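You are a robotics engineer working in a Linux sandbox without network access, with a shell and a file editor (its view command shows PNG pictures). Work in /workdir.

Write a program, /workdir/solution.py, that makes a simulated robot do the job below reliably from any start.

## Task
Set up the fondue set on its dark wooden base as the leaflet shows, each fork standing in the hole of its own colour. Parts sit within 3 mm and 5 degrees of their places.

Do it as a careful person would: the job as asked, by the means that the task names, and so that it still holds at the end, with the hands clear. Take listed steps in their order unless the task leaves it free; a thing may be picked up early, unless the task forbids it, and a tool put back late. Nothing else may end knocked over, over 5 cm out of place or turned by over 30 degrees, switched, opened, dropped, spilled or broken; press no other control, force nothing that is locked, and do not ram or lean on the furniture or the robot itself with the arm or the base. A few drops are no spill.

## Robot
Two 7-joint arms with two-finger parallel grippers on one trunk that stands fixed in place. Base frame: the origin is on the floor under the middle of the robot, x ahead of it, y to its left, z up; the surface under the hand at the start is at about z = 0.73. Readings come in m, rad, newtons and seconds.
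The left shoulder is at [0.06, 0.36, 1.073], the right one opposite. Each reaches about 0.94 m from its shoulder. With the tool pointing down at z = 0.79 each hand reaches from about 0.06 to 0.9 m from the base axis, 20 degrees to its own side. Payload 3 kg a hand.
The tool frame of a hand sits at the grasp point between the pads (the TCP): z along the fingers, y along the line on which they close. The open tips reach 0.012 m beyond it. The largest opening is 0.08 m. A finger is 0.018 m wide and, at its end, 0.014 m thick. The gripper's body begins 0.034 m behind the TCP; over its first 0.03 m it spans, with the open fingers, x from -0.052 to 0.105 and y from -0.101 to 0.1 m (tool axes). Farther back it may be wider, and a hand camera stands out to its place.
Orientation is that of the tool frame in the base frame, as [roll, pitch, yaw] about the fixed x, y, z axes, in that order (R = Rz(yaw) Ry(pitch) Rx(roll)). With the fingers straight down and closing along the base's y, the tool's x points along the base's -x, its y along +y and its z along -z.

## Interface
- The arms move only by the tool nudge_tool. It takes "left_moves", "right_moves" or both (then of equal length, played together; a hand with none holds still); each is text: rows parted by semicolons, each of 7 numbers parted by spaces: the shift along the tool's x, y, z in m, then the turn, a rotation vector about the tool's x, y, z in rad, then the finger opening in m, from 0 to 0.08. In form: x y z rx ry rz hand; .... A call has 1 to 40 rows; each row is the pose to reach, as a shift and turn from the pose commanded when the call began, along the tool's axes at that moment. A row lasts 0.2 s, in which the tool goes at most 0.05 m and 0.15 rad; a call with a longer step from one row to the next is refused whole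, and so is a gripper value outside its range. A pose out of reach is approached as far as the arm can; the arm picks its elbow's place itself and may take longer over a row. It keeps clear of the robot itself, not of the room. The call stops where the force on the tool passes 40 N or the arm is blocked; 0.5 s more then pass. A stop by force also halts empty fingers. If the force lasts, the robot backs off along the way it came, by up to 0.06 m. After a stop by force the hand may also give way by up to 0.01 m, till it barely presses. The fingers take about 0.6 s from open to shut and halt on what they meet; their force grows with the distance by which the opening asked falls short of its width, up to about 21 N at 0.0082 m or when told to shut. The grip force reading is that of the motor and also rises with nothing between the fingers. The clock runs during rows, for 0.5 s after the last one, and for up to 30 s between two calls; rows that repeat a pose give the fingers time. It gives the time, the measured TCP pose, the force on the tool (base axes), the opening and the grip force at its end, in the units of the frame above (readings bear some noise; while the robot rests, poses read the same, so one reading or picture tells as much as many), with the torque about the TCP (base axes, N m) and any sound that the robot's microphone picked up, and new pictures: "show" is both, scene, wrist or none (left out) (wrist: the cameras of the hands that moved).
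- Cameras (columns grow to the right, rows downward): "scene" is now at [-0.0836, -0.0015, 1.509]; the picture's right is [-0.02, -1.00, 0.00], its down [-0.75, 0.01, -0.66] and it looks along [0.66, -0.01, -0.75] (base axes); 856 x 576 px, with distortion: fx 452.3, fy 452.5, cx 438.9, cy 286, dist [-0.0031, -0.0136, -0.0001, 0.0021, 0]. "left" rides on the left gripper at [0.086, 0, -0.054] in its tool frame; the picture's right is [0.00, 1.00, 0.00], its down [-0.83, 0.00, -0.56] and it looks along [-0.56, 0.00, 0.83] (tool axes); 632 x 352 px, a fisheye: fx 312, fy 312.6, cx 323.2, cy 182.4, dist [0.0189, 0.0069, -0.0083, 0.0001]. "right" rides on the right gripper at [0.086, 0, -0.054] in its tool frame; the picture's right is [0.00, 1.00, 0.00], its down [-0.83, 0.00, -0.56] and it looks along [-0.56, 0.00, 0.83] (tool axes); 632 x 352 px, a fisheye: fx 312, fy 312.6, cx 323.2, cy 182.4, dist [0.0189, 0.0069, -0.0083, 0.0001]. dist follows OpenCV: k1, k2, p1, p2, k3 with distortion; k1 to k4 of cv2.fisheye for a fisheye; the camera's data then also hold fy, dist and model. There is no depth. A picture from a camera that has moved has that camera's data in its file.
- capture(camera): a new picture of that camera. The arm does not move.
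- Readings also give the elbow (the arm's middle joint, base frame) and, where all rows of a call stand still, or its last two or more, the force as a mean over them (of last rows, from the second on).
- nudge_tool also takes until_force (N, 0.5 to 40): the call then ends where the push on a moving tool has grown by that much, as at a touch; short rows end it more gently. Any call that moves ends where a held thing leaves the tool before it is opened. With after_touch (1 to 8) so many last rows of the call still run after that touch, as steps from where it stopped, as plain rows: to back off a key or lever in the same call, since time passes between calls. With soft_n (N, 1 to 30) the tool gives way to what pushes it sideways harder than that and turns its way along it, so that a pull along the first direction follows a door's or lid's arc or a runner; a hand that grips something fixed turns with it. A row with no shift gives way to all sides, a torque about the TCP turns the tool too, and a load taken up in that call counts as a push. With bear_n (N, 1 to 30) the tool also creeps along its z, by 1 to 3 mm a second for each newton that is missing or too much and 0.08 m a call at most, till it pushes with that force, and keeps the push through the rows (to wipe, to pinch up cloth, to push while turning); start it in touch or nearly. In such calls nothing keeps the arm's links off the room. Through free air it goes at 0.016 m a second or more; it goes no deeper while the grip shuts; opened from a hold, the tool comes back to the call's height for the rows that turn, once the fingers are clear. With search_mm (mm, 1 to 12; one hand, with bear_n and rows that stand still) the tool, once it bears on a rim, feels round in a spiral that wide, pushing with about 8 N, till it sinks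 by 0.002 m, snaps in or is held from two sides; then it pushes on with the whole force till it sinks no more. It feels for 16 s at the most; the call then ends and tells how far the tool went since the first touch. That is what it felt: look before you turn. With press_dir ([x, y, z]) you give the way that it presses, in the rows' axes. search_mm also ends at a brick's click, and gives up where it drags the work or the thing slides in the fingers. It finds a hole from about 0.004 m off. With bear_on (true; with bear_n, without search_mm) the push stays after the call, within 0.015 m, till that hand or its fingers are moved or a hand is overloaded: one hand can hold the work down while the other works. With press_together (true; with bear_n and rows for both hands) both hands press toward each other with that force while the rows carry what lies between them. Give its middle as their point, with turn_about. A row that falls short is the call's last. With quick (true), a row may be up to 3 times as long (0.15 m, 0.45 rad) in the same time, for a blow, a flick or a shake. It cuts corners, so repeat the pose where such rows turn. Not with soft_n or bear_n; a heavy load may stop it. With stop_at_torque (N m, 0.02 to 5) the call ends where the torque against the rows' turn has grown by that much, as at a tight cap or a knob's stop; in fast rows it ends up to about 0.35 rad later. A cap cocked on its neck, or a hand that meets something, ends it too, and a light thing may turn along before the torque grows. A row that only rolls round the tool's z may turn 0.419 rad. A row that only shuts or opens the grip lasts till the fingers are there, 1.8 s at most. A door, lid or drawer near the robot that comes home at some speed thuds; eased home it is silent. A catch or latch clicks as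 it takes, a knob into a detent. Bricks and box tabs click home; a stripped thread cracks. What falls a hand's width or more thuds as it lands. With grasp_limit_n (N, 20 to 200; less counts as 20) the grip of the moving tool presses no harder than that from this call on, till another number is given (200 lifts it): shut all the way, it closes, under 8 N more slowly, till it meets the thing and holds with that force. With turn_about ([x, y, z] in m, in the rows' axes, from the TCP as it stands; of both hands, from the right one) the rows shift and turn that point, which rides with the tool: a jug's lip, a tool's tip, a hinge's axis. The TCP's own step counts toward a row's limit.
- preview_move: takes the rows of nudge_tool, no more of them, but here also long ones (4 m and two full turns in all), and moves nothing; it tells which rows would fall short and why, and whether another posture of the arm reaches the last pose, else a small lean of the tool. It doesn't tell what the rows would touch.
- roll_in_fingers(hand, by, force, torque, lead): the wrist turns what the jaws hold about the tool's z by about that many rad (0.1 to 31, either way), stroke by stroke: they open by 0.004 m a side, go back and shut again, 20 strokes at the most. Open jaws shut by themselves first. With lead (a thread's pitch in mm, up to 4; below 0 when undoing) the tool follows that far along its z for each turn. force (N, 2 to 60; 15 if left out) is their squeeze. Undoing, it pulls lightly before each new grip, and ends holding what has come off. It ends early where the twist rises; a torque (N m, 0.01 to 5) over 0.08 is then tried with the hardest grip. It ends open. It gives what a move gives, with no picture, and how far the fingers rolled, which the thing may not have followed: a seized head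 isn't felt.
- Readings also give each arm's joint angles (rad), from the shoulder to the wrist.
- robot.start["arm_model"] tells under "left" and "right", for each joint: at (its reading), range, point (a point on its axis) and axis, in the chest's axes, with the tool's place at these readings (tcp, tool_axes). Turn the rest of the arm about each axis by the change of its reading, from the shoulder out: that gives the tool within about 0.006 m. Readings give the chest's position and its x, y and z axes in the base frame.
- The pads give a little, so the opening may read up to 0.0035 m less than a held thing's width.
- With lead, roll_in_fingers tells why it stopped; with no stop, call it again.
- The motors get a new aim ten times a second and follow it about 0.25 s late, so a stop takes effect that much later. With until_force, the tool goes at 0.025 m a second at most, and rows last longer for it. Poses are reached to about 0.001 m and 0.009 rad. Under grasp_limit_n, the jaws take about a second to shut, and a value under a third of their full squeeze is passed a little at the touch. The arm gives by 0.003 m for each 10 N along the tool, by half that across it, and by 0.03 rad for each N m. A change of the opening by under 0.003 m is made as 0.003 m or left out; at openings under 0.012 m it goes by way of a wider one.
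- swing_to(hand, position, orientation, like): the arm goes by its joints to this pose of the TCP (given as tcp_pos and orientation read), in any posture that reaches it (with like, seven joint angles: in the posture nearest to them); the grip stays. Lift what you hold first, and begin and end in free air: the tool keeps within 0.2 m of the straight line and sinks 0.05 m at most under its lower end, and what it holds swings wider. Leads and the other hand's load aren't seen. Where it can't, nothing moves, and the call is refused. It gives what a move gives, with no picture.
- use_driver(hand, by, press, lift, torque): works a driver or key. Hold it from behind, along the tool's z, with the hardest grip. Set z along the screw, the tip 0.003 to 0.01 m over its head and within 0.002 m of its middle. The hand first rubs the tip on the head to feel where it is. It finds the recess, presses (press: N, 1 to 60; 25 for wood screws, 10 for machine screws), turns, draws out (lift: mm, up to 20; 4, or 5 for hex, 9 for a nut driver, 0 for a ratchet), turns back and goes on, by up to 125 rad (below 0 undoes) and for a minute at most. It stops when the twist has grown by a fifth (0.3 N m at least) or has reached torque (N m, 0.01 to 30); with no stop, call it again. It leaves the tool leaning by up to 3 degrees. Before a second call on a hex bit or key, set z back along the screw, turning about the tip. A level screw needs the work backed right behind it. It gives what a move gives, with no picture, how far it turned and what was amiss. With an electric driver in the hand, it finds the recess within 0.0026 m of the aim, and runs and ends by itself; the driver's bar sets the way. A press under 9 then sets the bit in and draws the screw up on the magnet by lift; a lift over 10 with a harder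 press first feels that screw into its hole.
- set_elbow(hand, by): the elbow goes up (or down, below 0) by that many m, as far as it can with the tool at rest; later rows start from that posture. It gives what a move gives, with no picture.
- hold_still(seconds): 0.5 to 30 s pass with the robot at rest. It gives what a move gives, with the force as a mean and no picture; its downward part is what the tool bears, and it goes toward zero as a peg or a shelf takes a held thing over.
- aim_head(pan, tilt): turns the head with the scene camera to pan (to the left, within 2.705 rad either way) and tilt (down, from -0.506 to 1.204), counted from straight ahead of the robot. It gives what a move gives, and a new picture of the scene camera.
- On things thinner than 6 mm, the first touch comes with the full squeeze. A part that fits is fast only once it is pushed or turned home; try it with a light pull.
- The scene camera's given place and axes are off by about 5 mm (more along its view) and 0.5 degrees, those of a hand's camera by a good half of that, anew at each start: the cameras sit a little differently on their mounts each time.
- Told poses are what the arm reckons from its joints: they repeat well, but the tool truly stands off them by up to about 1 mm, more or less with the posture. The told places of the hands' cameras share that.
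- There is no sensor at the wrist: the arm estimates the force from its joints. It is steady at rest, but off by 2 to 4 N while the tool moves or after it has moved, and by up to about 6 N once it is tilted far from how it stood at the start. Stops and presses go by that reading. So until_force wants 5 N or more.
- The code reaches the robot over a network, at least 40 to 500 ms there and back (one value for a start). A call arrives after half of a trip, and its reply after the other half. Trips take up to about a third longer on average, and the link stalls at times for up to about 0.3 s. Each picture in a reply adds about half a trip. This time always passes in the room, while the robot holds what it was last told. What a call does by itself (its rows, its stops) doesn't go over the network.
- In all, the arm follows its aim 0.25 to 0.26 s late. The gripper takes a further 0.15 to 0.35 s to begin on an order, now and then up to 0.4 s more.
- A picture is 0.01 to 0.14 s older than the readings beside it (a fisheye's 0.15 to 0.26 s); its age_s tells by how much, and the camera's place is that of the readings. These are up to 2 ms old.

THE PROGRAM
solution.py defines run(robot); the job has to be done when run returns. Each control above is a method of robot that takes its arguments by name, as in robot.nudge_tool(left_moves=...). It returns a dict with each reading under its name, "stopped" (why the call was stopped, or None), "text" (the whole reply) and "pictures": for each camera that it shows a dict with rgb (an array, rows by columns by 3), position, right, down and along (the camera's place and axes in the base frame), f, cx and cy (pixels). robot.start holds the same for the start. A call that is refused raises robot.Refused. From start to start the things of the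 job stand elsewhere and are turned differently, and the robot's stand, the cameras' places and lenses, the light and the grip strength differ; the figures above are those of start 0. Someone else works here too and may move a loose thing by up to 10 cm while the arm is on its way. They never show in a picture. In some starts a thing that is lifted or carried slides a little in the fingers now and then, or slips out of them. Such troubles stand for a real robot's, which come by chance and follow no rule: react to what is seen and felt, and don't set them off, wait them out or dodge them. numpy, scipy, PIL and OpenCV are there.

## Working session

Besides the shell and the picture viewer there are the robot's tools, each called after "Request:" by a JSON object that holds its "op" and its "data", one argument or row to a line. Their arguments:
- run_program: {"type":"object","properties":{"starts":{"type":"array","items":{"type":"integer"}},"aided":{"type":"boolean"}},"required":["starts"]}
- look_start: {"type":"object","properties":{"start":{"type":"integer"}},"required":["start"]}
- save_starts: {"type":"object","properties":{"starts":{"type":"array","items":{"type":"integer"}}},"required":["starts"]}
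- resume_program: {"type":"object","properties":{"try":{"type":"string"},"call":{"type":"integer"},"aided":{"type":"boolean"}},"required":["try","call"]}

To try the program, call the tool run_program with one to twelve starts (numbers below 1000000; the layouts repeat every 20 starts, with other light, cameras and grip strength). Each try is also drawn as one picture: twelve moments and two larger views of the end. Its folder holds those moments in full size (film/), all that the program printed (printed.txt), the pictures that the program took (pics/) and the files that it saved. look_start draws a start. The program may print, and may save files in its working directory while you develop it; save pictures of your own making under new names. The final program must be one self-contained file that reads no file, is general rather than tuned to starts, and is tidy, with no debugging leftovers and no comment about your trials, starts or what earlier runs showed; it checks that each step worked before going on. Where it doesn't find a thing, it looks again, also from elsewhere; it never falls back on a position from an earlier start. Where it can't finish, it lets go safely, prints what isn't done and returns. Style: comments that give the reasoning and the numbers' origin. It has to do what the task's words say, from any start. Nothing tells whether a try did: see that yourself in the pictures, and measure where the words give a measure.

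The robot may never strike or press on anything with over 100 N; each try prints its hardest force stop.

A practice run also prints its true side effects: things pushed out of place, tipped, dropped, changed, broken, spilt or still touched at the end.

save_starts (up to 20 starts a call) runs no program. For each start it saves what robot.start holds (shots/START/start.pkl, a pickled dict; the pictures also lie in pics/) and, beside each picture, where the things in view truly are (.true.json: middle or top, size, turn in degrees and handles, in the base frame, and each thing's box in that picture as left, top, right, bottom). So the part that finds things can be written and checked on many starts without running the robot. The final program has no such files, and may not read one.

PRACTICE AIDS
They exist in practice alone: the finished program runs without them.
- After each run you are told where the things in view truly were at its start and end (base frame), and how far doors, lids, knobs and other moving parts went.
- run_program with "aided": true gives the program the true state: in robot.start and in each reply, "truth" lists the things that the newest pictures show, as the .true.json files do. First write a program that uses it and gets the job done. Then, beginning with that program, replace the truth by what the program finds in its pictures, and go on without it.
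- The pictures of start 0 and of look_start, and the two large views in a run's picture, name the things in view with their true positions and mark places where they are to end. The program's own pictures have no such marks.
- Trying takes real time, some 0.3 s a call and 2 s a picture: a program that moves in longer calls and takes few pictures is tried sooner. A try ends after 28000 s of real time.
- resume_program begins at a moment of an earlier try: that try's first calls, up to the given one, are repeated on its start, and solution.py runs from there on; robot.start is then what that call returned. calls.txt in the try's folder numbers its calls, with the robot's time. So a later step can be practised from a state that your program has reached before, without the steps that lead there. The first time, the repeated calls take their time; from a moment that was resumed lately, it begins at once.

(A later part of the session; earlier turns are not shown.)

```bash
cd /workdir && cat src/30_kit.py
```

```text
# ---------------------------------------------------------------------------------------------
# The kit. Sizes were measured in close views and by touch. Each part's frame has its origin in
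# the middle of its underside and z along its axis; the base's x runs along its length.
# ---------------------------------------------------------------------------------------------

DECK, BLOCK_TOP, BOARD_THICKNESS = 0.020, 0.045, 0.009
FORK_HOLES = np.array([[x, y, BLOCK_TOP] for x in (-0.127, 0.127) for y in (0.05, 0.0, -0.05)])
LEG_HOLES = np.array([0.059 * heading(a) + DECK * Z for a in np.radians([90, 210, 330])])
PAINT_RADIUS, FORK_HOLE_RADIUS, LEG_HOLE_RADIUS, RECESS_RADIUS = 0.013, 0.006, 0.0041, 0.029
# Against the wood, brass has less blue for its green, the red enamel less green for its red, and
# paper more blue for its red.
GOLD_INSIDE, RED_INSIDE, PALE_INSIDE = unit([[0, -0.6, 1], [-0.5, 1, 0.3], [0.4, 0, -1]])
FINE = 0.002                    # spacing of the points that fill the height map

# The base lies in a nest of battens on the parts board, which also bears the racks and rails.
BOARD = ((-0.42, -0.093, -BOARD_THICKNESS), (0.42, 0.217, 0.0))
BLOCKS = (((-0.145, -0.075, 0), (-0.109, 0.075, BLOCK_TOP)),
          ((0.109, -0.075, 0), (0.145, 0.075, BLOCK_TOP)))
FORK_RACK = ((0.167, 0.139, 0), (0.413, 0.165, 0.030))
LEG_RACK = ((-0.158, 0.149, 0), (-0.032, 0.175, 0.011))
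FIXTURES = Solid(boxes=[
    BOARD, *BLOCKS, FORK_RACK, LEG_RACK, ((-0.145, -0.075, 0), (0.145, 0.075, DECK)),
    ((-0.155, -0.085, 0), (0.155, 0.085, 0.006)),
    ((-0.369, -0.088, 0), (-0.361, 0.052, 0.008)), ((-0.299, -0.088, 0), (-0.291, 0.052, 0.008))])
FIXTURE_SURFACE = FIXTURES.points(FINE)
FORK_SLOTS = np.array([[0.185 + 0.042 * i, 0.152, 0.0] for i in range(6)])
LEG_SLOTS = np.array([[-0.05 - 0.045 * i, 0.162, 0.003] for i in range(3)])

BASE_MARKS = Edges.join(
    [circle(PAINT_RADIUS, BLOCK_TOP, BRIGHT_INSIDE, 24, hole) for hole in FORK_HOLES]
    + [circle(FORK_HOLE_RADIUS, BLOCK_TOP, DARK_INSIDE, 16, hole) for hole in FORK_HOLES]
    + [circle(LEG_HOLE_RADIUS, DECK, DARK_INSIDE, 16, hole) for hole in LEG_HOLES])


def base_marks(eye):
    """The paint rings and holes, which give the base's pose finely from close by."""
    return BASE_MARKS


def base_outline(eye):
    """What shows of the base and its board from afar; it tells their two ends apart."""
    return Edges.join([BASE_MARKS, box_outline(*BOARD, eye, ANY, 0.02)]
                      + [box_outline(*block, eye, DARK_INSIDE, 0.01) for block in BLOCKS])


# The leaflet is a sheet that leans back on two ribs and a foot plate; y points to its reader.
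LEAFLET_HALF, LEAFLET_DEPTH, LEAFLET_HEIGHT, LEAFLET_RIDGE = 0.21, 0.0965, 0.265, -0.0575
LEAFLET = Solid(boxes=[
    ((-LEAFLET_HALF, np.interp(z, (0, LEAFLET_HEIGHT), (-LEAFLET_DEPTH, LEAFLET_RIDGE - 0.004)), z),
     (LEAFLET_HALF, np.interp(z, (0, LEAFLET_HEIGHT), (LEAFLET_DEPTH, LEAFLET_RIDGE)),
      z + LEAFLET_HEIGHT / 20)) for z in np.arange(20) * LEAFLET_HEIGHT / 20])
LEAFLET_SURFACE = LEAFLET.points(FINE)


def leaflet_outline(eye):
    """The sheet's top and sides, and its foot (from the front) or the plate's (from behind)."""
    top, front, back = (np.array([0, y, z]) for y, z in (
        (LEAFLET_RIDGE, LEAFLET_HEIGHT), (LEAFLET_DEPTH, 0), (-LEAFLET_DEPTH, 0.002)))
    side, from_behind = LEAFLET_HALF * X, eye[1] < 0
    foot = back if from_behind else front
    pieces = [line(top - side, top + side, Z, PALE_INSIDE, 40),
              line(foot - side, foot + side, -Z, PALE_INSIDE, 40)]
    for end in (side, -side):
        pieces.append(line(top + end, front + end, end, PALE_INSIDE, 20))
        pieces.append(line(back + end, front + end, end, PALE_INSIDE, 12 * from_behind))
    return Edges.join(pieces)


GREY = (0.6, 1.5)               # blue over red of a colourless thing in any light; wood has 0.5
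AIMED_MISFIT = 0.67             # a third of the job's tolerance is kept in hand for errors of sight
UPSET = 0.12                    # three times the tilt that a socket allows a rod


def tint_of(colours):
    """How colours depart from grey, whatever their brightness; the 10 added keep grain out."""
    logs = np.log(colours + 10)
    return logs - logs.mean(-1, keepdims=True)


class Part(Solid):
    """One part of the set: its shape, its look and how it is held. Its seat and its likeliest
    pose are in the base's frame; it has no pose while it is held or before it is first found."""

    shape = ()                  # tubes, and boxes if any
    circles = ()                # (radius, height) of those that show from afar; a rod has none
    patch = ()                  # (radius, height) of circles on which its colour is read
    blueness = (0.0, np.inf)    # the range of its blue as a share of its red
    stands_at = 0.0             # how far over the board it is laid out
    period = 0.0                # the turn after which it looks and fits the same; 0 if round
    grip_radius = 0.0           # where the TCP stands: 0 on the axis, else astride a wall
    grip_height = 0.0
    widths = ()                 # the least and the most that the fingers read when they hold it
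    opening = FULL_OPENING
    most_lean = np.radians(45)
    over_flange = False         # whether the finger tips stand just above a part of it
    sink = 0.0                  # how far it goes into what holds it
    sockets = ()                # for a rod, the places where it can stand

    def __init__(self, pose=None):
        super().__init__(*self.shape)
        self.name = type(self).__name__.lower()
        self.surface, self.skin = self.points(FINE), self.points(0.008)
        self.height, self.radius = self.surface[:, 2].max(), self.tubes[:, 1].max()
        self.middle = self.height / 2 * Z
        self.patch_points = np.concatenate([ring_points(r, z, 24) for r, z in self.patch])
        self.pose, self.lost = pose, pose is None
        self.in_hand = None                     # while it is held: its pose in the tool frame
        self.seat, self.rests_on = None, []
        self.tries, self.allowed = 0, AIMED_MISFIT

    # Its look

    def edges(self, eye):
        """The edges of its body, for a camera at `eye`."""
        raise NotImplementedError

    def marks(self, eye):
        """Further edges, which tell how a round body is turned."""
        return []

    def unhidden(self, pieces, eye):
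        edges = Edges.join(pieces)
        return edges.only(~self.hides(edges.points, eye))

    def outline(self, eye):
        return self.unhidden(self.edges(eye) + self.marks(eye), eye)

    def marks_found(self, view, pose):
        """How many points of its marks lie on edges of the picture, and how many are in sight."""
        edges, normals, _ = edges_in_sight(view, lambda eye: self.unhidden(self.marks(eye), eye), pose)
        pixels = view.project(pose(edges.points))
        found, weight = match_edges(view, pixels, normals, edges.contrast, 2)
        return np.sum(weight * (np.abs(np.sum((found - pixels) * normals, 1)) < 1.6)), len(weight)

    def colour_in(self, view, pose):
        colours = view.colours(pose(self.patch_points))
        return np.median(colours, 0) + 1 if len(colours) else None

    def shows(self, view, fit):
        """Whether a fit is one of this part, by its edges and by its colour."""
        colour = self.colour_in(view, fit.pose)
        return fit.support > 0.45 and fit.in_view > 0.25 and (
            colour is None or self.blueness[0] < colour[2] / colour[0] < self.blueness[1])

    # Its grips

    def grips(self):
        """Tool poses in the part's frame; turned about the part's axis they give all others."""
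        grips = []
        for lean in np.radians(np.arange(-45, 46, 7.5)):
            # A leaning finger's corner reaches lower than its tip.
            rise = (0.009 * abs(np.sin(lean)) + 0.012 * (np.cos(lean) - 1)) * self.over_flange
            grips += [Pose((0, y, self.grip_height + rise), tool_turn(0, lean))
                      for y in {self.grip_radius, -self.grip_radius}
                      if abs(lean) < self.most_lean + 1e-6]
        return grips

    def can_grip(self, p, R, upset):
        return np.ones(p.shape[:-1], bool)

    def settled(self, in_hand, width):
        """Its pose in the tool frame once the fingers have closed on it to this width."""
        return in_hand

    # Its seat

    @property
    def aim(self):
        """The seat, moved most of the way to where the parts under it were seen to stand."""
        offsets = [below.pose.p - below.seat.p for below in self.rests_on]
        return self.seat.shifted(0.7 * np.mean(offsets, 0) * (1, 1, 0)) if offsets else self.seat

    @property
    def misfit(self):
        """How far from its seat it was last seen, as a share of the job's 3 mm and 5 degrees."""
        if self.lost or self.pose is None or self.seat is None:
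            return np.inf
        off = self.seat.inv() @ self.pose
        turn = wrap(off.yaw, self.period) if self.period else 0
        return max(np.linalg.norm(off(self.middle) - self.middle) / 0.003,
                   np.hypot(off.tilt, turn) / np.radians(5))


class Cup(Part):
    shape = ([(0.025, 0.028, 0.0, 0.036), (0.0, 0.025, 0.0, 0.003)],)
    circles = ((0.025, 0.036), (0.028, 0.036))
    patch, blueness = ((0.008, 0.0355), (0.016, 0.0355)), GREY
    grip_height, widths, opening, sink = 0.027, (0.052, 0.059), 0.076, 0.0105

    def edges(self, eye):
        # The polished wall mirrors the wood around it; only the bright lip stands out.
        return [circle(0.025, 0.0356, DARK_INSIDE, 64), circle(0.028, 0.0349, BRIGHT_INSIDE, 64)]


class Crown(Part):
    shape = ([(0.0, 0.024, 0.0, 0.006), (0.0, 0.029, 0.006, 0.010), (0.0105, 0.0145, 0.010, 0.024)],)
    circles = ((0.029, 0.009), (0.0105, 0.024))
    patch, blueness = ((0.017, 0.010), (0.026, 0.010)), (0.0, 0.72)
    period = np.pi / 6
    grip_height, widths, opening, sink = 0.0245, (0.025, 0.032), 0.052, 0.006
    most_lean, over_flange = np.radians(30), True
    DOTS = Edges.join([circle(0.0025, 0.010, DARK_INSIDE, 8, 0.022 * heading(a))
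                       for a in np.radians(np.arange(0, 360, 30))])

    def edges(self, eye):
        return [rim(0.0288, 0.009, 1, 1, eye, GOLD_INSIDE), rim(0.0288, 0.0067, 1, -1, eye, GOLD_INSIDE),
                circle(0.01075, 0.0235, DARK_INSIDE, 32)]

    def marks(self, eye):
        return [self.DOTS]


class Ring(Part):
    shape = ([(0.047, 0.071, 0.0, 0.009)],)
    circles = ((0.071, 0.006), (0.047, 0.006))
    patch, blueness = ((0.052, 0.009), (0.066, 0.009)), GREY
    stands_at = 0.008
    period = 2 * np.pi / 3
    grip_radius, grip_height, widths, opening, sink = 0.059, 0.009, (0.021, 0.028), 0.044, 0.0095
    most_lean = np.radians(22.5)
    HOLES = Edges.join([circle(0.0045, 0.009, ANY, 20, hole) for hole in LEG_HOLES])

    def edges(self, eye):
        return [rim(r, z, wall, face, eye, DARK_INSIDE, count=72)
                for r, wall in ((0.071, 1), (0.047, -1))
                for z, face in ((0.0086, 1), (0.0005, -1))]

    def marks(self, eye):
        return [self.HOLES]

    def can_grip(self, p, R, upset):
        """Between the holes, so that the pins come up clear of the fingers."""
        return np.linalg.norm(p[..., None, :2] - LEG_HOLES[:, :2], axis=-1).min(-1) > 0.02


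class Pot(Part):
    shape = ([(0.0712, 0.0745, 0.024, 0.079), (0.0, 0.069, 0.013, 0.024), (0.0, 0.046, 0.0, 0.013)],
             [((-0.019, 0.070, 0.058), (0.019, 0.091, 0.0652)),
              ((-0.019, -0.091, 0.058), (0.019, -0.070, 0.0652))])
    circles = ((0.071, 0.079), (0.0745, 0.079))
    patch, blueness = ((0.04, 0.079), (0.06, 0.079)), GREY
    period = np.pi
    grip_radius, grip_height, widths, opening, sink = 0.073, 0.066, (0.0008, 0.0075), 0.030, 0.0065
    most_lean = np.radians(22.5)

    def edges(self, eye):
        return [circle(0.071, 0.0778, -RED_INSIDE, 120), fillet(0.0744, 0.0795, 1, 0.0024, eye, count=120),
                flanks(0.0744, 0.025, 0.070, eye, count=16),
                fillet(0.0744, 0.009, -1, 0.015, eye, count=120)]

    def marks(self, eye):
        # The boxes above are the handles' cores; their skins lie 1 mm further out, rounded.
        handles = Edges.join([box_outline(low - 0.001, high + 0.001, eye, ANY, 0.0015, 0.0042)
                              for low, high in self.boxes])
        return [handles.only(np.abs(handles.points[:, 1]) > 0.078)]

    def can_grip(self, p, R, upset):
        """Beside a handle, and with the camera on that side, so that it sees the handle."""
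        beside = np.abs(p[..., 0])
        return (beside > 0.034) & (beside < 0.064) & (R[..., 0, 0] * p[..., 0] < 0)


class Collar(Part):
    shape = ([(0.040, 0.070, 0.0, 0.005), (0.040, 0.076, 0.005, 0.008), (0.040, 0.043, 0.008, 0.024)],)
    circles = ((0.076, 0.007), (0.040, 0.024))
    patch, blueness = ((0.055, 0.008), (0.069, 0.008)), GREY
    grip_radius, grip_height, widths, opening, sink = 0.0415, 0.0225, (0.0008, 0.0075), 0.026, 0.0065
    most_lean, over_flange = np.radians(22.5), True

    def edges(self, eye):
        return [rim(0.076, 0.008, 1, 1, eye, count=96), rim(0.076, 0.006, 1, -1, eye, count=96),
                rim(0.043, 0.0235, 1, 1, eye, crease=ANY), circle(0.0399, 0.0235)]


class Rod(Part):
    """A part that stands only in a socket. One that has fallen is taken from the side, and the
    other hand then takes it from there as if it stood."""

    barrel = ()                 # radius, bottom and top of its thick stretch
    holds = ()                  # the heights at which it may be taken from the side
    camera_sides = ()           # 1: the hand's camera may then be toward its foot; -1: its head

    @property
    def barrel_middle(self):
        return np.mean(self.barrel[1:]) * Z

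    def likeness(self, colours):
        """A measure that is higher on its barrel than on what is around."""
        raise NotImplementedError

    def readings(self, pose):
        """The poses that look the same as this one."""
        return [pose]

    def side_grips(self):
        """Tool poses across it, which stop the finger tips 1.5 mm short of what it lies on."""
        grips = []
        for lean in np.radians([75, 90, 105]):
            short = 0.012 * np.sin(lean) + 0.009 * abs(np.cos(lean)) - self.barrel[0] + 0.0015
            grips += [Pose((-side * short, 0, z), tool_turn(0, side * lean))
                      for z in self.holds for side in self.camera_sides]
        return grips


class Leg(Rod):
    shape = ([(0.0, 0.00375, 0.0, 0.087), (0.0, 0.0073, 0.008, 0.079)],)
    barrel = (0.0073, 0.008, 0.079)
    patch, blueness = ((0.0073, 0.03), (0.0073, 0.055)), GREY
    grip_height, widths, opening, sink = 0.060, (0.011, 0.018), 0.030, 0.008
    sockets = (*LEG_SLOTS, *(LEG_HOLES - sink * Z))
    holds, camera_sides = (0.018, 0.028), (1,)

    def edges(self, eye):
        return [flanks(0.0073, 0.010, 0.077, eye, DARK_INSIDE, 24),
                rim(0.0073, 0.008, 1, -1, eye, DARK_INSIDE, count=32),
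                rim(0.0073, 0.079, 1, 1, eye, DARK_INSIDE, ANY, count=32)]

    def likeness(self, colours):
        return -np.log(colours.mean(-1) + 10) - 2 * np.linalg.norm(tint_of(colours), axis=-1)

    def readings(self, pose):
        return [pose, pose @ Pose(self.height * Z, rot(np.pi * X))]


class Fork(Rod):
    shape = ([(0.0, 0.0052, 0.0, 0.088), (0.0, 0.002, 0.088, 0.165)],
             [((-0.004, -0.0004, 0.165), (0.004, 0.0004, 0.194))])
    barrel = (0.0052, 0.0, 0.088)
    patch = ((0.001, 0.045), (0.001, 0.06), (0.001, 0.075))
    period = np.pi
    grip_height, widths, opening, sink = 0.175, (0.0008, 0.012), 0.018, 0.035
    sockets = (*FORK_SLOTS, *(FORK_HOLES - sink * Z))
    holds, camera_sides = (0.015, 0.035, 0.055, 0.075, 0.11), (1, -1)
    STEM = Solid(shape[0])
    # The head is a Y of wire. Its two branches show well; the tines are mostly between the pads.
    BRANCHES = [Pose(0.165 * Z, rot(slant * Y)) for slant in (0.29, -0.29)]
    tint = None                 # of its handle, once that has been seen

    def edges(self, eye):
        return [flanks(0.0052, 0.003, 0.085, eye, count=16), rim(0.0051, 0.0, 1, -1, eye, count=32),
                rim(0.0052, 0.0882, 1, 1, eye, count=32), flanks(0.002, 0.1, 0.16, eye, count=10),
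                *[flanks(0.0012, 0.005, 0.0095, pose.inv()(eye), count=8).placed(pose)
                  for pose in self.BRANCHES]]

    def unhidden(self, pieces, eye):
        edges = Edges.join(pieces)
        return edges.only(~self.STEM.hides(edges.points, eye))

    def likeness(self, colours):
        tints, hue = tint_of(colours), unit(self.tint)
        return np.maximum(tints @ hue - np.linalg.norm(np.cross(tints, hue), axis=-1), 0)

    def shows(self, view, fit):
        """Its thin edges are matched by chance more often, so its colour must be in sight. The
        glossy handle mirrors the wood, which moves its hue by up to 35 degrees and takes up to a
        third of its tint; steel and wood have less than half of it."""
        colour = self.colour_in(view, fit.pose)
        if colour is None or fit.support < 0.55 or fit.in_view < 0.25:
            return False
        return self.tint is None or tint_of(colour) @ unit(self.tint) > max(
            np.cos(np.radians(42)) * np.linalg.norm(tint_of(colour)), 0.5 * np.linalg.norm(self.tint))

    def can_grip(self, p, R, upset):
        """Across both tines, which keeps it from turning. After a fall its turn is known only
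        roughly; it is then taken by the flat of its head, which the pads turn square."""
        return np.abs(R[..., int(upset), 1]) > 0.999

    def settled(self, in_hand, width):
        if abs(in_hand.axis[2]) < 0.5:
            return in_hand
        # Held by its head: across the tines that reads 8 mm, by the flat 2 mm.
        closing = in_hand.R[1]
        turn = np.arctan2(closing[1], closing[0]) - (np.pi / 2 if width < 0.0045 else 0)
        return in_hand @ upright((0, 0, 0), wrap(turn, np.pi))
```

```bash
cd /workdir && cat src/40_table.py src/50_moves.py
```

```text
# ---------------------------------------------------------------------------------------------
# Finding things, and what is known of the table
# ---------------------------------------------------------------------------------------------

TABLE_LEVEL = 0.73              # as given; the base's fit then tells it more finely
# How far things may stand from where they are expected, as (three shifts, three turns).
BASE_FROM_AFAR = (0.008, 0.008, 0.008, 0.004, 0.004, 0.015)
BASE_FROM_NEAR = (0.002, 0.002, 0.0015, 0.004, 0.004, 0.006)
IN_SOCKET = (0.003, 0.003, 0.001, 0.02, 0.02, 0.03)
FALLEN = (0.005, 0.005, 0.008, 0.12, 0.12, 0)


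def slopes(view, z):
    """The picture redrawn on the height map's cells, as if all that it shows lay at height z:
    for each colour, the slope of its logarithm, as a complex number."""
    pixels = view.project(HeightMap.places(z))
    shade = np.log(view.read(pixels) + 25)
    return (cv2.Sobel(shade, -1, 0, 1) + 1j * cv2.Sobel(shade, -1, 1, 0)) * view.frames(pixels)[..., None]


def peaks(scores, count):
    """The cells of the highest peaks that stand at least 2 cm apart."""
    cells = np.argwhere((scores >= cv2.dilate(scores, np.ones((17, 17)))) & (scores > 0))
    return [tuple(cell) for cell in cells[np.argsort(-scores[tuple(cells.T)])[:count]]]


def cell_place(cell, z):
    return np.append(HeightMap.ORIGIN + np.multiply(cell, HeightMap.CELL), z)


def roundness(view, circles, level):
    """For each cell, how well the picture's edges run round it on these circles (radius, height
    over `level`)."""
    votes = 0
    for radius, z in circles:
        slope = slopes(view, level + z)
        # Squaring a slope doubles its angle, so it counts the same whichever side is lighter.
        edges = np.sum(slope ** 2, -1) / (np.sum(np.abs(slope) ** 2, -1) + 0.5)
        offsets = grid(*[(radius + 0.008, HeightMap.CELL)] * 2) @ [1, 1j]
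        band = np.exp(-0.5 * ((np.abs(offsets) - radius) / 0.002) ** 2)
        ring = band / band.sum() * np.exp(2j * np.angle(offsets))
        votes += (cv2.filter2D(edges.real.astype(np.float32), -1, ring.real)
                  + cv2.filter2D(edges.imag.astype(np.float32), -1, ring.imag))
    return votes


def bars(view, rod, level):
    """The places and directions of the clearest bars of a rod's colour and size at this level."""
    radius, bottom, top = rod.barrel
    pixels = view.project(HeightMap.places(level))
    likeness = rod.likeness(view.read(pixels)).astype(np.float32)
    offsets = grid(*[((top - bottom) / 2, HeightMap.CELL)] * 2) @ [1, 1j]
    angles, scores = np.radians(np.arange(0, 180, 7.5)), []
    for angle in angles:
        local = offsets * np.exp(-1j * angle)
        strips = [np.exp(-0.5 * ((local.imag - side * (radius + 0.007)) / 0.002) ** 2)
                  * (np.abs(local.real) < 0.4 * (top - bottom)) for side in (0, 1, -1)]
        middle, left, right = (cv2.filter2D(likeness, -1, strip / strip.sum()) for strip in strips)
        scores.append(middle - np.maximum(left, right))
    scores = np.array(scores) * view.frames(pixels)
    return [(cell_place(cell, level), heading(angles[np.argmax(scores[:, cell[0], cell[1]])]))
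            for cell in peaks(scores.max(0), 12)]


def rested(floor, rod, pose, eye):
    """A rod's pose, slid along the line of sight to the nearest place where it bears on the floor.
    One picture tells the distance of a thin thing poorly."""
    spine = np.arange(0.004, rod.height, 0.004)[:, None] * Z
    radii = np.where((spine[:, 2] > rod.barrel[1]) & (spine[:, 2] < rod.barrel[2]), rod.barrel[0], 0.002)
    slides = np.arange(-0.15, 0.05, 0.0005)[:, None] * unit(pose(rod.barrel_middle) - eye)
    free = floor.gap(pose(spine) - radii[:, None] * Z + slides[:, None]) > 0
    return pose.shifted(min(slides[1:][free[:-1] & ~free[1:]], key=np.linalg.norm, default=0))


def fit_rod(view, rod, pose):
    """Fits a rod that stands in a socket or, if `pose` is tilted, lies near there."""
    if pose.tilt < UPSET:
        return search([view], rod.outline, Guess(pose, IN_SOCKET))
    fit = search([view], rod.outline, Guess(pose, FALLEN, pose @ Pose(rod.barrel_middle)))
    if rod.period and fit.support > 0.45:
        turned = [fit.pose @ upright((0, 0, 0), turn) for turn in np.arange(0, rod.period, np.pi / 6)]
        fit = max((search([view], rod.outline, Guess(pose, 0.4 * np.array(FALLEN), pose @ Pose(rod.middle)))
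                   for pose in turned), key=lambda fit: fit.merit)
    return fit


def base_guesses(view):
    """Poses at which six round marks lie like the base's paint rings."""
    level = TABLE_LEVEL + BOARD_THICKNESS
    marks = roundness(view, [(PAINT_RADIUS, BLOCK_TOP), (FORK_HOLE_RADIUS, BLOCK_TOP)], level)
    marks = cv2.dilate(marks, np.ones((3, 3)))
    yaws, scores = np.radians(np.arange(0, 180, 2)), []
    for yaw in yaws:
        steps = np.round(FORK_HOLES @ rot(yaw * Z).T / HeightMap.CELL).astype(int)[:, :2]
        scores.append(sum(np.roll(marks, -step, (0, 1)) for step in steps))
    scores = np.array(scores)
    return [upright(cell_place(cell, level), yaws[np.argmax(scores[:, cell[0], cell[1]])] + end)
            for cell in peaks(scores.max(0), 3) for end in (0, np.pi)]


def find_base(view):
    """The best fit of base and board anywhere in a picture from afar."""
    return max((search([view], base_outline, Guess(pose, [0.006, 0.006, 0.006, 0, 0, 0.02]))
                for pose in base_guesses(view)), key=lambda fit: fit.support)


def find_leaflet(view, base):
    """The leaflet stands along the side of the board that bears the racks, facing it."""
    side = BOARD[1][1] + LEAFLET_DEPTH + 0.01
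    guesses = [Guess(base @ upright((x, side, -BOARD_THICKNESS), np.pi), [0.04, 0.02, 0, 0, 0, 0.05])
               for x in np.linspace(-0.3, 0.3, 7)]
    return max((search([view], leaflet_outline, guess) for guess in guesses),
               key=lambda fit: fit.support * fit.in_view).pose


def fit_round(view, part, pose, shift, tilt):
    """Fits a round part that stands near `pose`. Its turn is sought all round if the picture
    holds the whole of it; else, where one stray edge could pass for its marks, only nearby."""
    def guess(pose, sigma):
        # The top is what shows best, so a tilt is counted about that.
        return Guess(pose, sigma, pose @ Pose(part.height * Z))

    def evidence(pose):
        found, in_sight = part.marks_found(view, pose)
        return found - 0.5 * in_sight           # up to half of them lie on some edge by chance

    fit = search([view], lambda eye: part.unhidden(part.edges(eye), eye),
                 guess(pose, [shift, shift, 0.004, tilt, tilt, 0]))
    if part.period:
        whole = view.frames(view.project(fit.pose(part.skin))).mean() > 0.9
        span = part.period / 2 if whole else 0.1
        # Steps of 1 mm at its rim, which is two or three pixels in a close view.
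        turned = max((fit.pose @ upright((0, 0, 0), turn)
                      for turn in np.arange(-span, span, 0.001 / part.radius)), key=evidence)
        fit = search([view], part.outline, guess(turned, [0.002, 0.002, 0.002, 0.03, 0.03, 0.04]))
    return fit


class Table:
    """The base's pose, and all else relative to it, so that a better look at the base sets the
    rest right as well."""

    def __init__(self, base, leaflet):
        self.base, self.leaflet = base, base.inv() @ leaflet
        self.parts = []
        self.clutter = np.zeros((0, 3))

    def of(self, kind):
        return [part for part in self.parts if isinstance(part, kind)]

    def standing(self, *but):
        return [part for part in self.parts if part.pose is not None and part not in but]

    def screens(self, but=None):
        """What may hide things from a camera, without the part or the FIXTURES looked at."""
        return ([(self.base, FIXTURES)] * (but is not FIXTURES) + [(self.base @ self.leaflet, LEAFLET)]
                + [(self.base @ part.pose, part) for part in self.standing(but)])

    def heights(self, *but):
        level = self.base.p[2] - BOARD_THICKNESS
        heights = HeightMap(level, HeightMap(level))
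        heights.add(self.base(np.concatenate(
            [FIXTURE_SURFACE, self.leaflet(LEAFLET_SURFACE)]
            + [part.pose(part.surface) for part in self.standing(*but)])))
        heights.clutter.add(self.base(self.clutter))
        return heights

    def note_clutter(self, view):
        """Clear edges round the board that no known thing explains are taken as the rims of
        other things, up to 45 mm high. The wood's grain stays under the threshold."""
        level = self.base.p[2] - BOARD_THICKNESS
        floor = HeightMap.places(level)
        local = self.base.inv()(floor)[..., :2]
        outside = np.max(np.maximum(BOARD[0][:2] - local, local - BOARD[1][:2]), -1)
        bare = (outside > 0) & (outside < 0.25)
        bare[bare] = view.behind(self.screens()).sees(floor[bare])
        bare = cv2.erode(bare.astype(np.uint8), np.ones((9, 9))) > 0
        rims = floor[bare & (np.sum(np.abs(slopes(view, level)) ** 2, -1) > 0.5)]
        sight = view.pose.p - rims
        self.clutter = self.base.inv()(np.concatenate(
            [rims + z * sight / sight[:, 2:] for z in (0.015, 0.03, 0.045)]))

    def is_free(self, part, pose):
        """Whether the middle of a part at this pose would be outside all that is known."""
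        middle = pose(part.middle)
        in_leaflet = np.all(np.abs(self.leaflet.inv()(middle)[:2]) < (LEAFLET_HALF, LEAFLET_DEPTH))
        in_base = np.all(np.abs(middle) < (*BLOCKS[1][1][:2], DECK))
        return not (in_leaflet or in_base or any(
            np.all(np.abs(other.pose.inv()(middle) - other.middle) < (*[0.7 * other.radius] * 2, other.height / 2))
            for other in self.standing(part) if not other.lost))

    def vacant(self, part):
        """The poses in which a rod could stand in a socket that no other part takes up."""
        return [Pose(socket) for socket in part.sockets
                if all(np.linalg.norm(other.pose.p - socket) > 0.01 for other in self.standing(part))]

    def measure(self, view, part, pose):
        """The fit of a part near a pose in the base's frame, or None if it isn't seen there."""
        # A rod that is in a socket is nearer to its middle than an earlier look can tell.
        pose = next((upright(socket, pose.yaw) for socket in part.sockets
                     if pose.tilt < UPSET and np.linalg.norm(socket - pose.p) < 0.01), pose)
        view, pose = view.behind(self.screens(part)), self.base @ pose
        fit = fit_round(view, part, pose, 0.005, 0.1) if part.circles else fit_rod(view, part, pose)
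        if part.circles and part.period and view.arm:
            # The head camera's word on the turn is only a first guess; a hand's must be sure.
            found, in_sight = part.marks_found(view, fit.pose)
            if found < 0.6 * max(in_sight, 16):
                return None
        return fit if part.shows(view, fit) else None

    def note(self, view, part, fit):
        """Takes a part's pose from a fit, or counts it as lost if there is none."""
        part.lost = fit is None
        if fit and part.sockets and fit.pose.tilt > UPSET:
            pose = rested(self.heights(*self.parts), part, fit.pose, view.pose.p)
            # If that is far off, it lies on something else.
            fit.pose = pose if np.linalg.norm(pose.p - fit.pose.p) < 0.015 else fit.pose
        if fit:
            part.pose = self.base.inv() @ fit.pose
        return not part.lost

    def round_guesses(self, view, part):
        level = self.base.p[2] + part.stands_at
        return [upright(cell_place(cell, level))
                for cell in peaks(roundness(view, part.circles, level), 8)]

    def rod_guesses(self, view, rod):
        """Poses in which a fallen rod, flat or propped up, would look like a bar in the picture."""
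        view, floor, eye = view.behind(self.screens(rod)), self.heights(*self.parts), view.pose.p
        guesses = []
        for place, way in bars(view, rod, self.base.p[2] + rod.barrel[0]):
            across, poses = unit(np.cross(way, eye - place)), []
            for pitch in np.radians([0, 25, -25, 50, -50, 180, 155, 205, 130, 230][:10 if rod.period else 5]):
                axis = rot(pitch * across) @ way
                R = np.column_stack([across, np.cross(axis, across), axis])
                poses.append(rested(floor, rod, Pose(place - R @ rod.barrel_middle, R), eye))
            if view.sees(poses[0](rod.barrel_middle[None] + 0.01 * X * [[1], [-1]])).any():
                guesses += poses
        return guesses[:40]

    def find(self, view, part):
        """Searches the whole picture for a part; notes its pose and tells if it is there."""
        guesses = (self.round_guesses if part.circles else self.rod_guesses)(view, part)
        poses = [part.pose] * (part.pose is not None) + self.vacant(part)
        poses += [pose for pose in (self.base.inv() @ guess for guess in guesses) if self.is_free(part, pose)]
        fits = [fit for fit in (self.measure(view, part, pose) for pose in poses)
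                if fit and self.is_free(part, self.base.inv() @ fit.pose)]
        return self.note(view, part, max(fits, key=lambda fit: fit.support * fit.in_view ** 0.5, default=None))


# ---------------------------------------------------------------------------------------------
# Choosing grips, viewpoints and routes
# ---------------------------------------------------------------------------------------------

TURNS = np.radians(np.arange(0, 360, 7.5))
STAND_OFF = 0.07                # from here, over its grip, the camera sees the whole of a part


def stack(poses):
    return np.array([pose.p for pose in poses]), np.array([pose.R for pose in poses])


def stand_off(part, pose, tool):
    """The way out of a grip on a part at `pose`: along the part's axis till the tips are 4 mm
    over its top, then straight up."""
    along = part.height - part.grip_height + 0.016
    clear = tool.shifted(along * pose.axis)
    return clear, clear.shifted((STAND_OFF - along) * Z)


class Grips:
    """All grips on a part at one pose, by style and by turn about its axis: whether
    they are possible for an arm (score over 0), and how good they are (merit)."""

    def __init__(self, arm, heights, part, pose):
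        self.arm, self.part, self.pose = arm, part, pose
        self.local = [[upright((0, 0, 0), turn) @ grip for turn in TURNS] for grip in part.grips()]
        p, R = (np.array(a) for a in zip(*map(stack, self.local)))
        self.allowed = part.can_grip(p, R)
        p, R = pose(p), pose.R @ R
        posture = Posture(arm, p + STAND_OFF * pose.axis, R)
        self.score = np.minimum(arm.score(heights, p, R, part.opening), posture.ease)
        # Best are an upright hand that needs little moving, and fingers clear of clutter.
        tips = carried(fingers(part.opening).points(0.007), p, R)
        amid_clutter = np.mean(tips[..., 2] < heights.clutter.within(0.005)[heights.cells(tips)], -1)
        turn = np.arccos(np.clip((np.sum(R * arm.pose.R, (-1, -2)) - 1) / 2, -1, 1))
        way = np.minimum(np.linalg.norm((p - arm.pose.p)[..., :2], axis=-1), 0.1)
        self.merit = (0.15 * self.score - 0.25 * np.arccos(np.clip(-R[..., 2, 2], -1, 1))
                      - 0.03 * np.abs(posture.roll) - 0.02 * turn - 0.3 * way - np.sqrt(amid_clutter))


class Transfer:
    """The best way for one arm to take a part from one pose to another with a single grip."""

    def __init__(self, source, target):
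        part, self.arm = source.part, source.arm
        turn = TURNS[None, :] - TURNS[:, None]
        fits = np.abs(wrap(turn, part.period)) < 1e-3 if part.period else True
        score = np.minimum(source.score[:, :, None], target.score[:, None, :])
        score = np.where(source.allowed[:, :, None] & fits, score, -1)
        merit = np.where(score > 0, score + source.merit[:, :, None] + target.merit[:, None, :], -9)
        best = style, i, j = np.unravel_index(np.argmax(merit), merit.shape)
        self.score, self.merit = score[best], merit[best]
        self.grip = source.local[style][i]
        self.target = target.pose @ upright((0, 0, 0), turn[i, j])


def plan_transfer(arms, heights, part, source, target, stages):
    """A transfer straight to the target or, where no grip suits both ends well, to that one of
    the `stages` from which the best second one leads there."""
    def grips(pose):
        return [Grips(arm, heights, part, pose) for arm in arms]

    def best(sources, targets):
        return max(map(Transfer, sources, targets), key=lambda transfer: transfer.merit)

    sources, targets = grips(source), grips(target)
    plan = best(sources, targets)
    # A second handling has its own risk, so it must gain a third of the ample room.
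    worth = plan.score + 0.33
    for stage in stages:
        if worth > 0.6:
            break
        stops = grips(stage)
        first = best(sources, stops)
        if first.score > worth:
            second = best(grips(first.target), targets)
            if second.score > worth:
                plan, worth = first, min(first.score, second.score)
    return plan


def plan_viewpoint(arms, heights, target, distance):
    """The arm and tool pose whose camera has a free view of a point from this distance."""
    R = np.array([tool_turn(yaw, lean) for yaw in TURNS[::2] for lean in np.radians([0, 15, 30])])
    along = R @ CAMERA_MOUNT.axis
    p = target - distance * along - R @ CAMERA_MOUNT.p
    sight = target - np.linspace(0.06, distance, 40)[:, None] * along[:, None]
    options = []
    for arm in arms:
        score = np.minimum(arm.score(heights, p, R, FULL_OPENING), heights.gap(sight, 0.01) / 0.01)
        merit = (score - 0.05 * np.abs(Posture(arm, p, R).roll) - 0.3 * along[:, 2]
                 - 0.3 * np.linalg.norm(p - arm.pose.p, axis=1))
        options += [(merit[i], arm, Pose(p[i], R[i])) for i in np.flatnonzero(score > 0.3)]
    if not options:
        raise Trouble("no hand camera can get a view there")
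    return max(options, key=lambda option: option[0])[1:]


def turning(arm, start, goal):
    """The tool's orientation as a function of the share of the way, and the whole angle. The
    lean and the turn about the vertical are blended apart, and the turn goes the way round
    that keeps the last joint within its range."""
    leans, yaws, rolls = [], [], []
    for pose in (start, goal):
        lean, away = swing(-Z, pose.axis), pose.p - arm.shoulder
        leans.append(rotvec(lean))
        yaws.append(Pose(R=lean.T @ pose.R @ DOWN).yaw)
        rolls.append(np.arctan2(away[1], away[0]) - arm.mirror * Posture(arm, pose.p, pose.R).roll)
    lean, turn = leans[1] - leans[0], rolls[1] - rolls[0]
    turn += wrap(yaws[1] - yaws[0] - turn)
    return (lambda t: rot(leans[0] + t * lean) @ rot((yaws[0] + t * turn) * Z) @ DOWN,
            abs(turn) + np.linalg.norm(lean))


def plan_route(arm, heights, goal, load=None):
    """Rows that take the tool up, across and down to `goal`, no higher than the things on the
    way demand, and round them where that is shorter. `load` is a held part's skin, in the tool
    frame."""
    start = arm.pose
    orientation, angle = turning(arm, start, goal)
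    skin = np.concatenate([HAND_SKIN, fingers(arm.width).points(0.01)] + [load] * (load is not None))
    aside = unit(np.cross(Z, goal.p - start.p))
    corners = [(start.p + goal.p) / 2] + [start.p + share * (goal.p - start.p) + offset * aside
                                          for share in (0.05, 0.5, 0.95)
                                          for offset in (-0.2, -0.13, -0.07, 0.07, 0.13, 0.2)]
    routes = []
    for corner in corners:
        way = np.array([start.p, corner, goal.p])
        lengths = np.cumsum([1e-9, *np.linalg.norm(np.diff(way, axis=0), axis=1)])
        t = np.linspace(0, 1, int(max(lengths[-1] / 0.012, angle / 0.06)) + 2)
        p = np.column_stack([np.interp(t * lengths[-1], lengths, c) for c in way.T])
        R = np.array([orientation(share) for share in t])
        body, wrist = carried(skin, p, R), Posture(arm, p, R).skin()
        lack = np.max([below - layer.gap(points, sideways) for layer, points, (sideways, below) in (
            (heights, body, AMPLE_UNDER_WAY), (heights.clutter, body, AMPLE_UNDER_WAY),
            (heights, wrist, AMPLE_WRIST))], 0)
        # Each point is as high as its neighbours need, and the way rises and falls just once.
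        z = np.pad(p[:, 2] + np.maximum(lack, 0), 1, "edge")
        z = np.max([z[:-2], z[1:-1], z[2:]], 0)
        p[:, 2] = np.minimum(np.maximum.accumulate(z), np.maximum.accumulate(z[::-1])[::-1])
        ease = Posture(arm, p, R).ease.min()
        cost = lengths[-1] + 3 * p[:, 2].max() - 0.2 * ease + 5 * (ease < -0.2)
        routes.append((cost, ease, [start, *map(Pose, p, R), goal]))
    _, ease, poses = min(routes, key=lambda route: route[0])
    if ease < -0.3:
        raise Trouble(f"the {arm.side} arm has no way there within its reach")
    # Rows of 25 mm are an easy pace, at which corners are cut by a few mm only.
    return straight(poses, 0.025)
```

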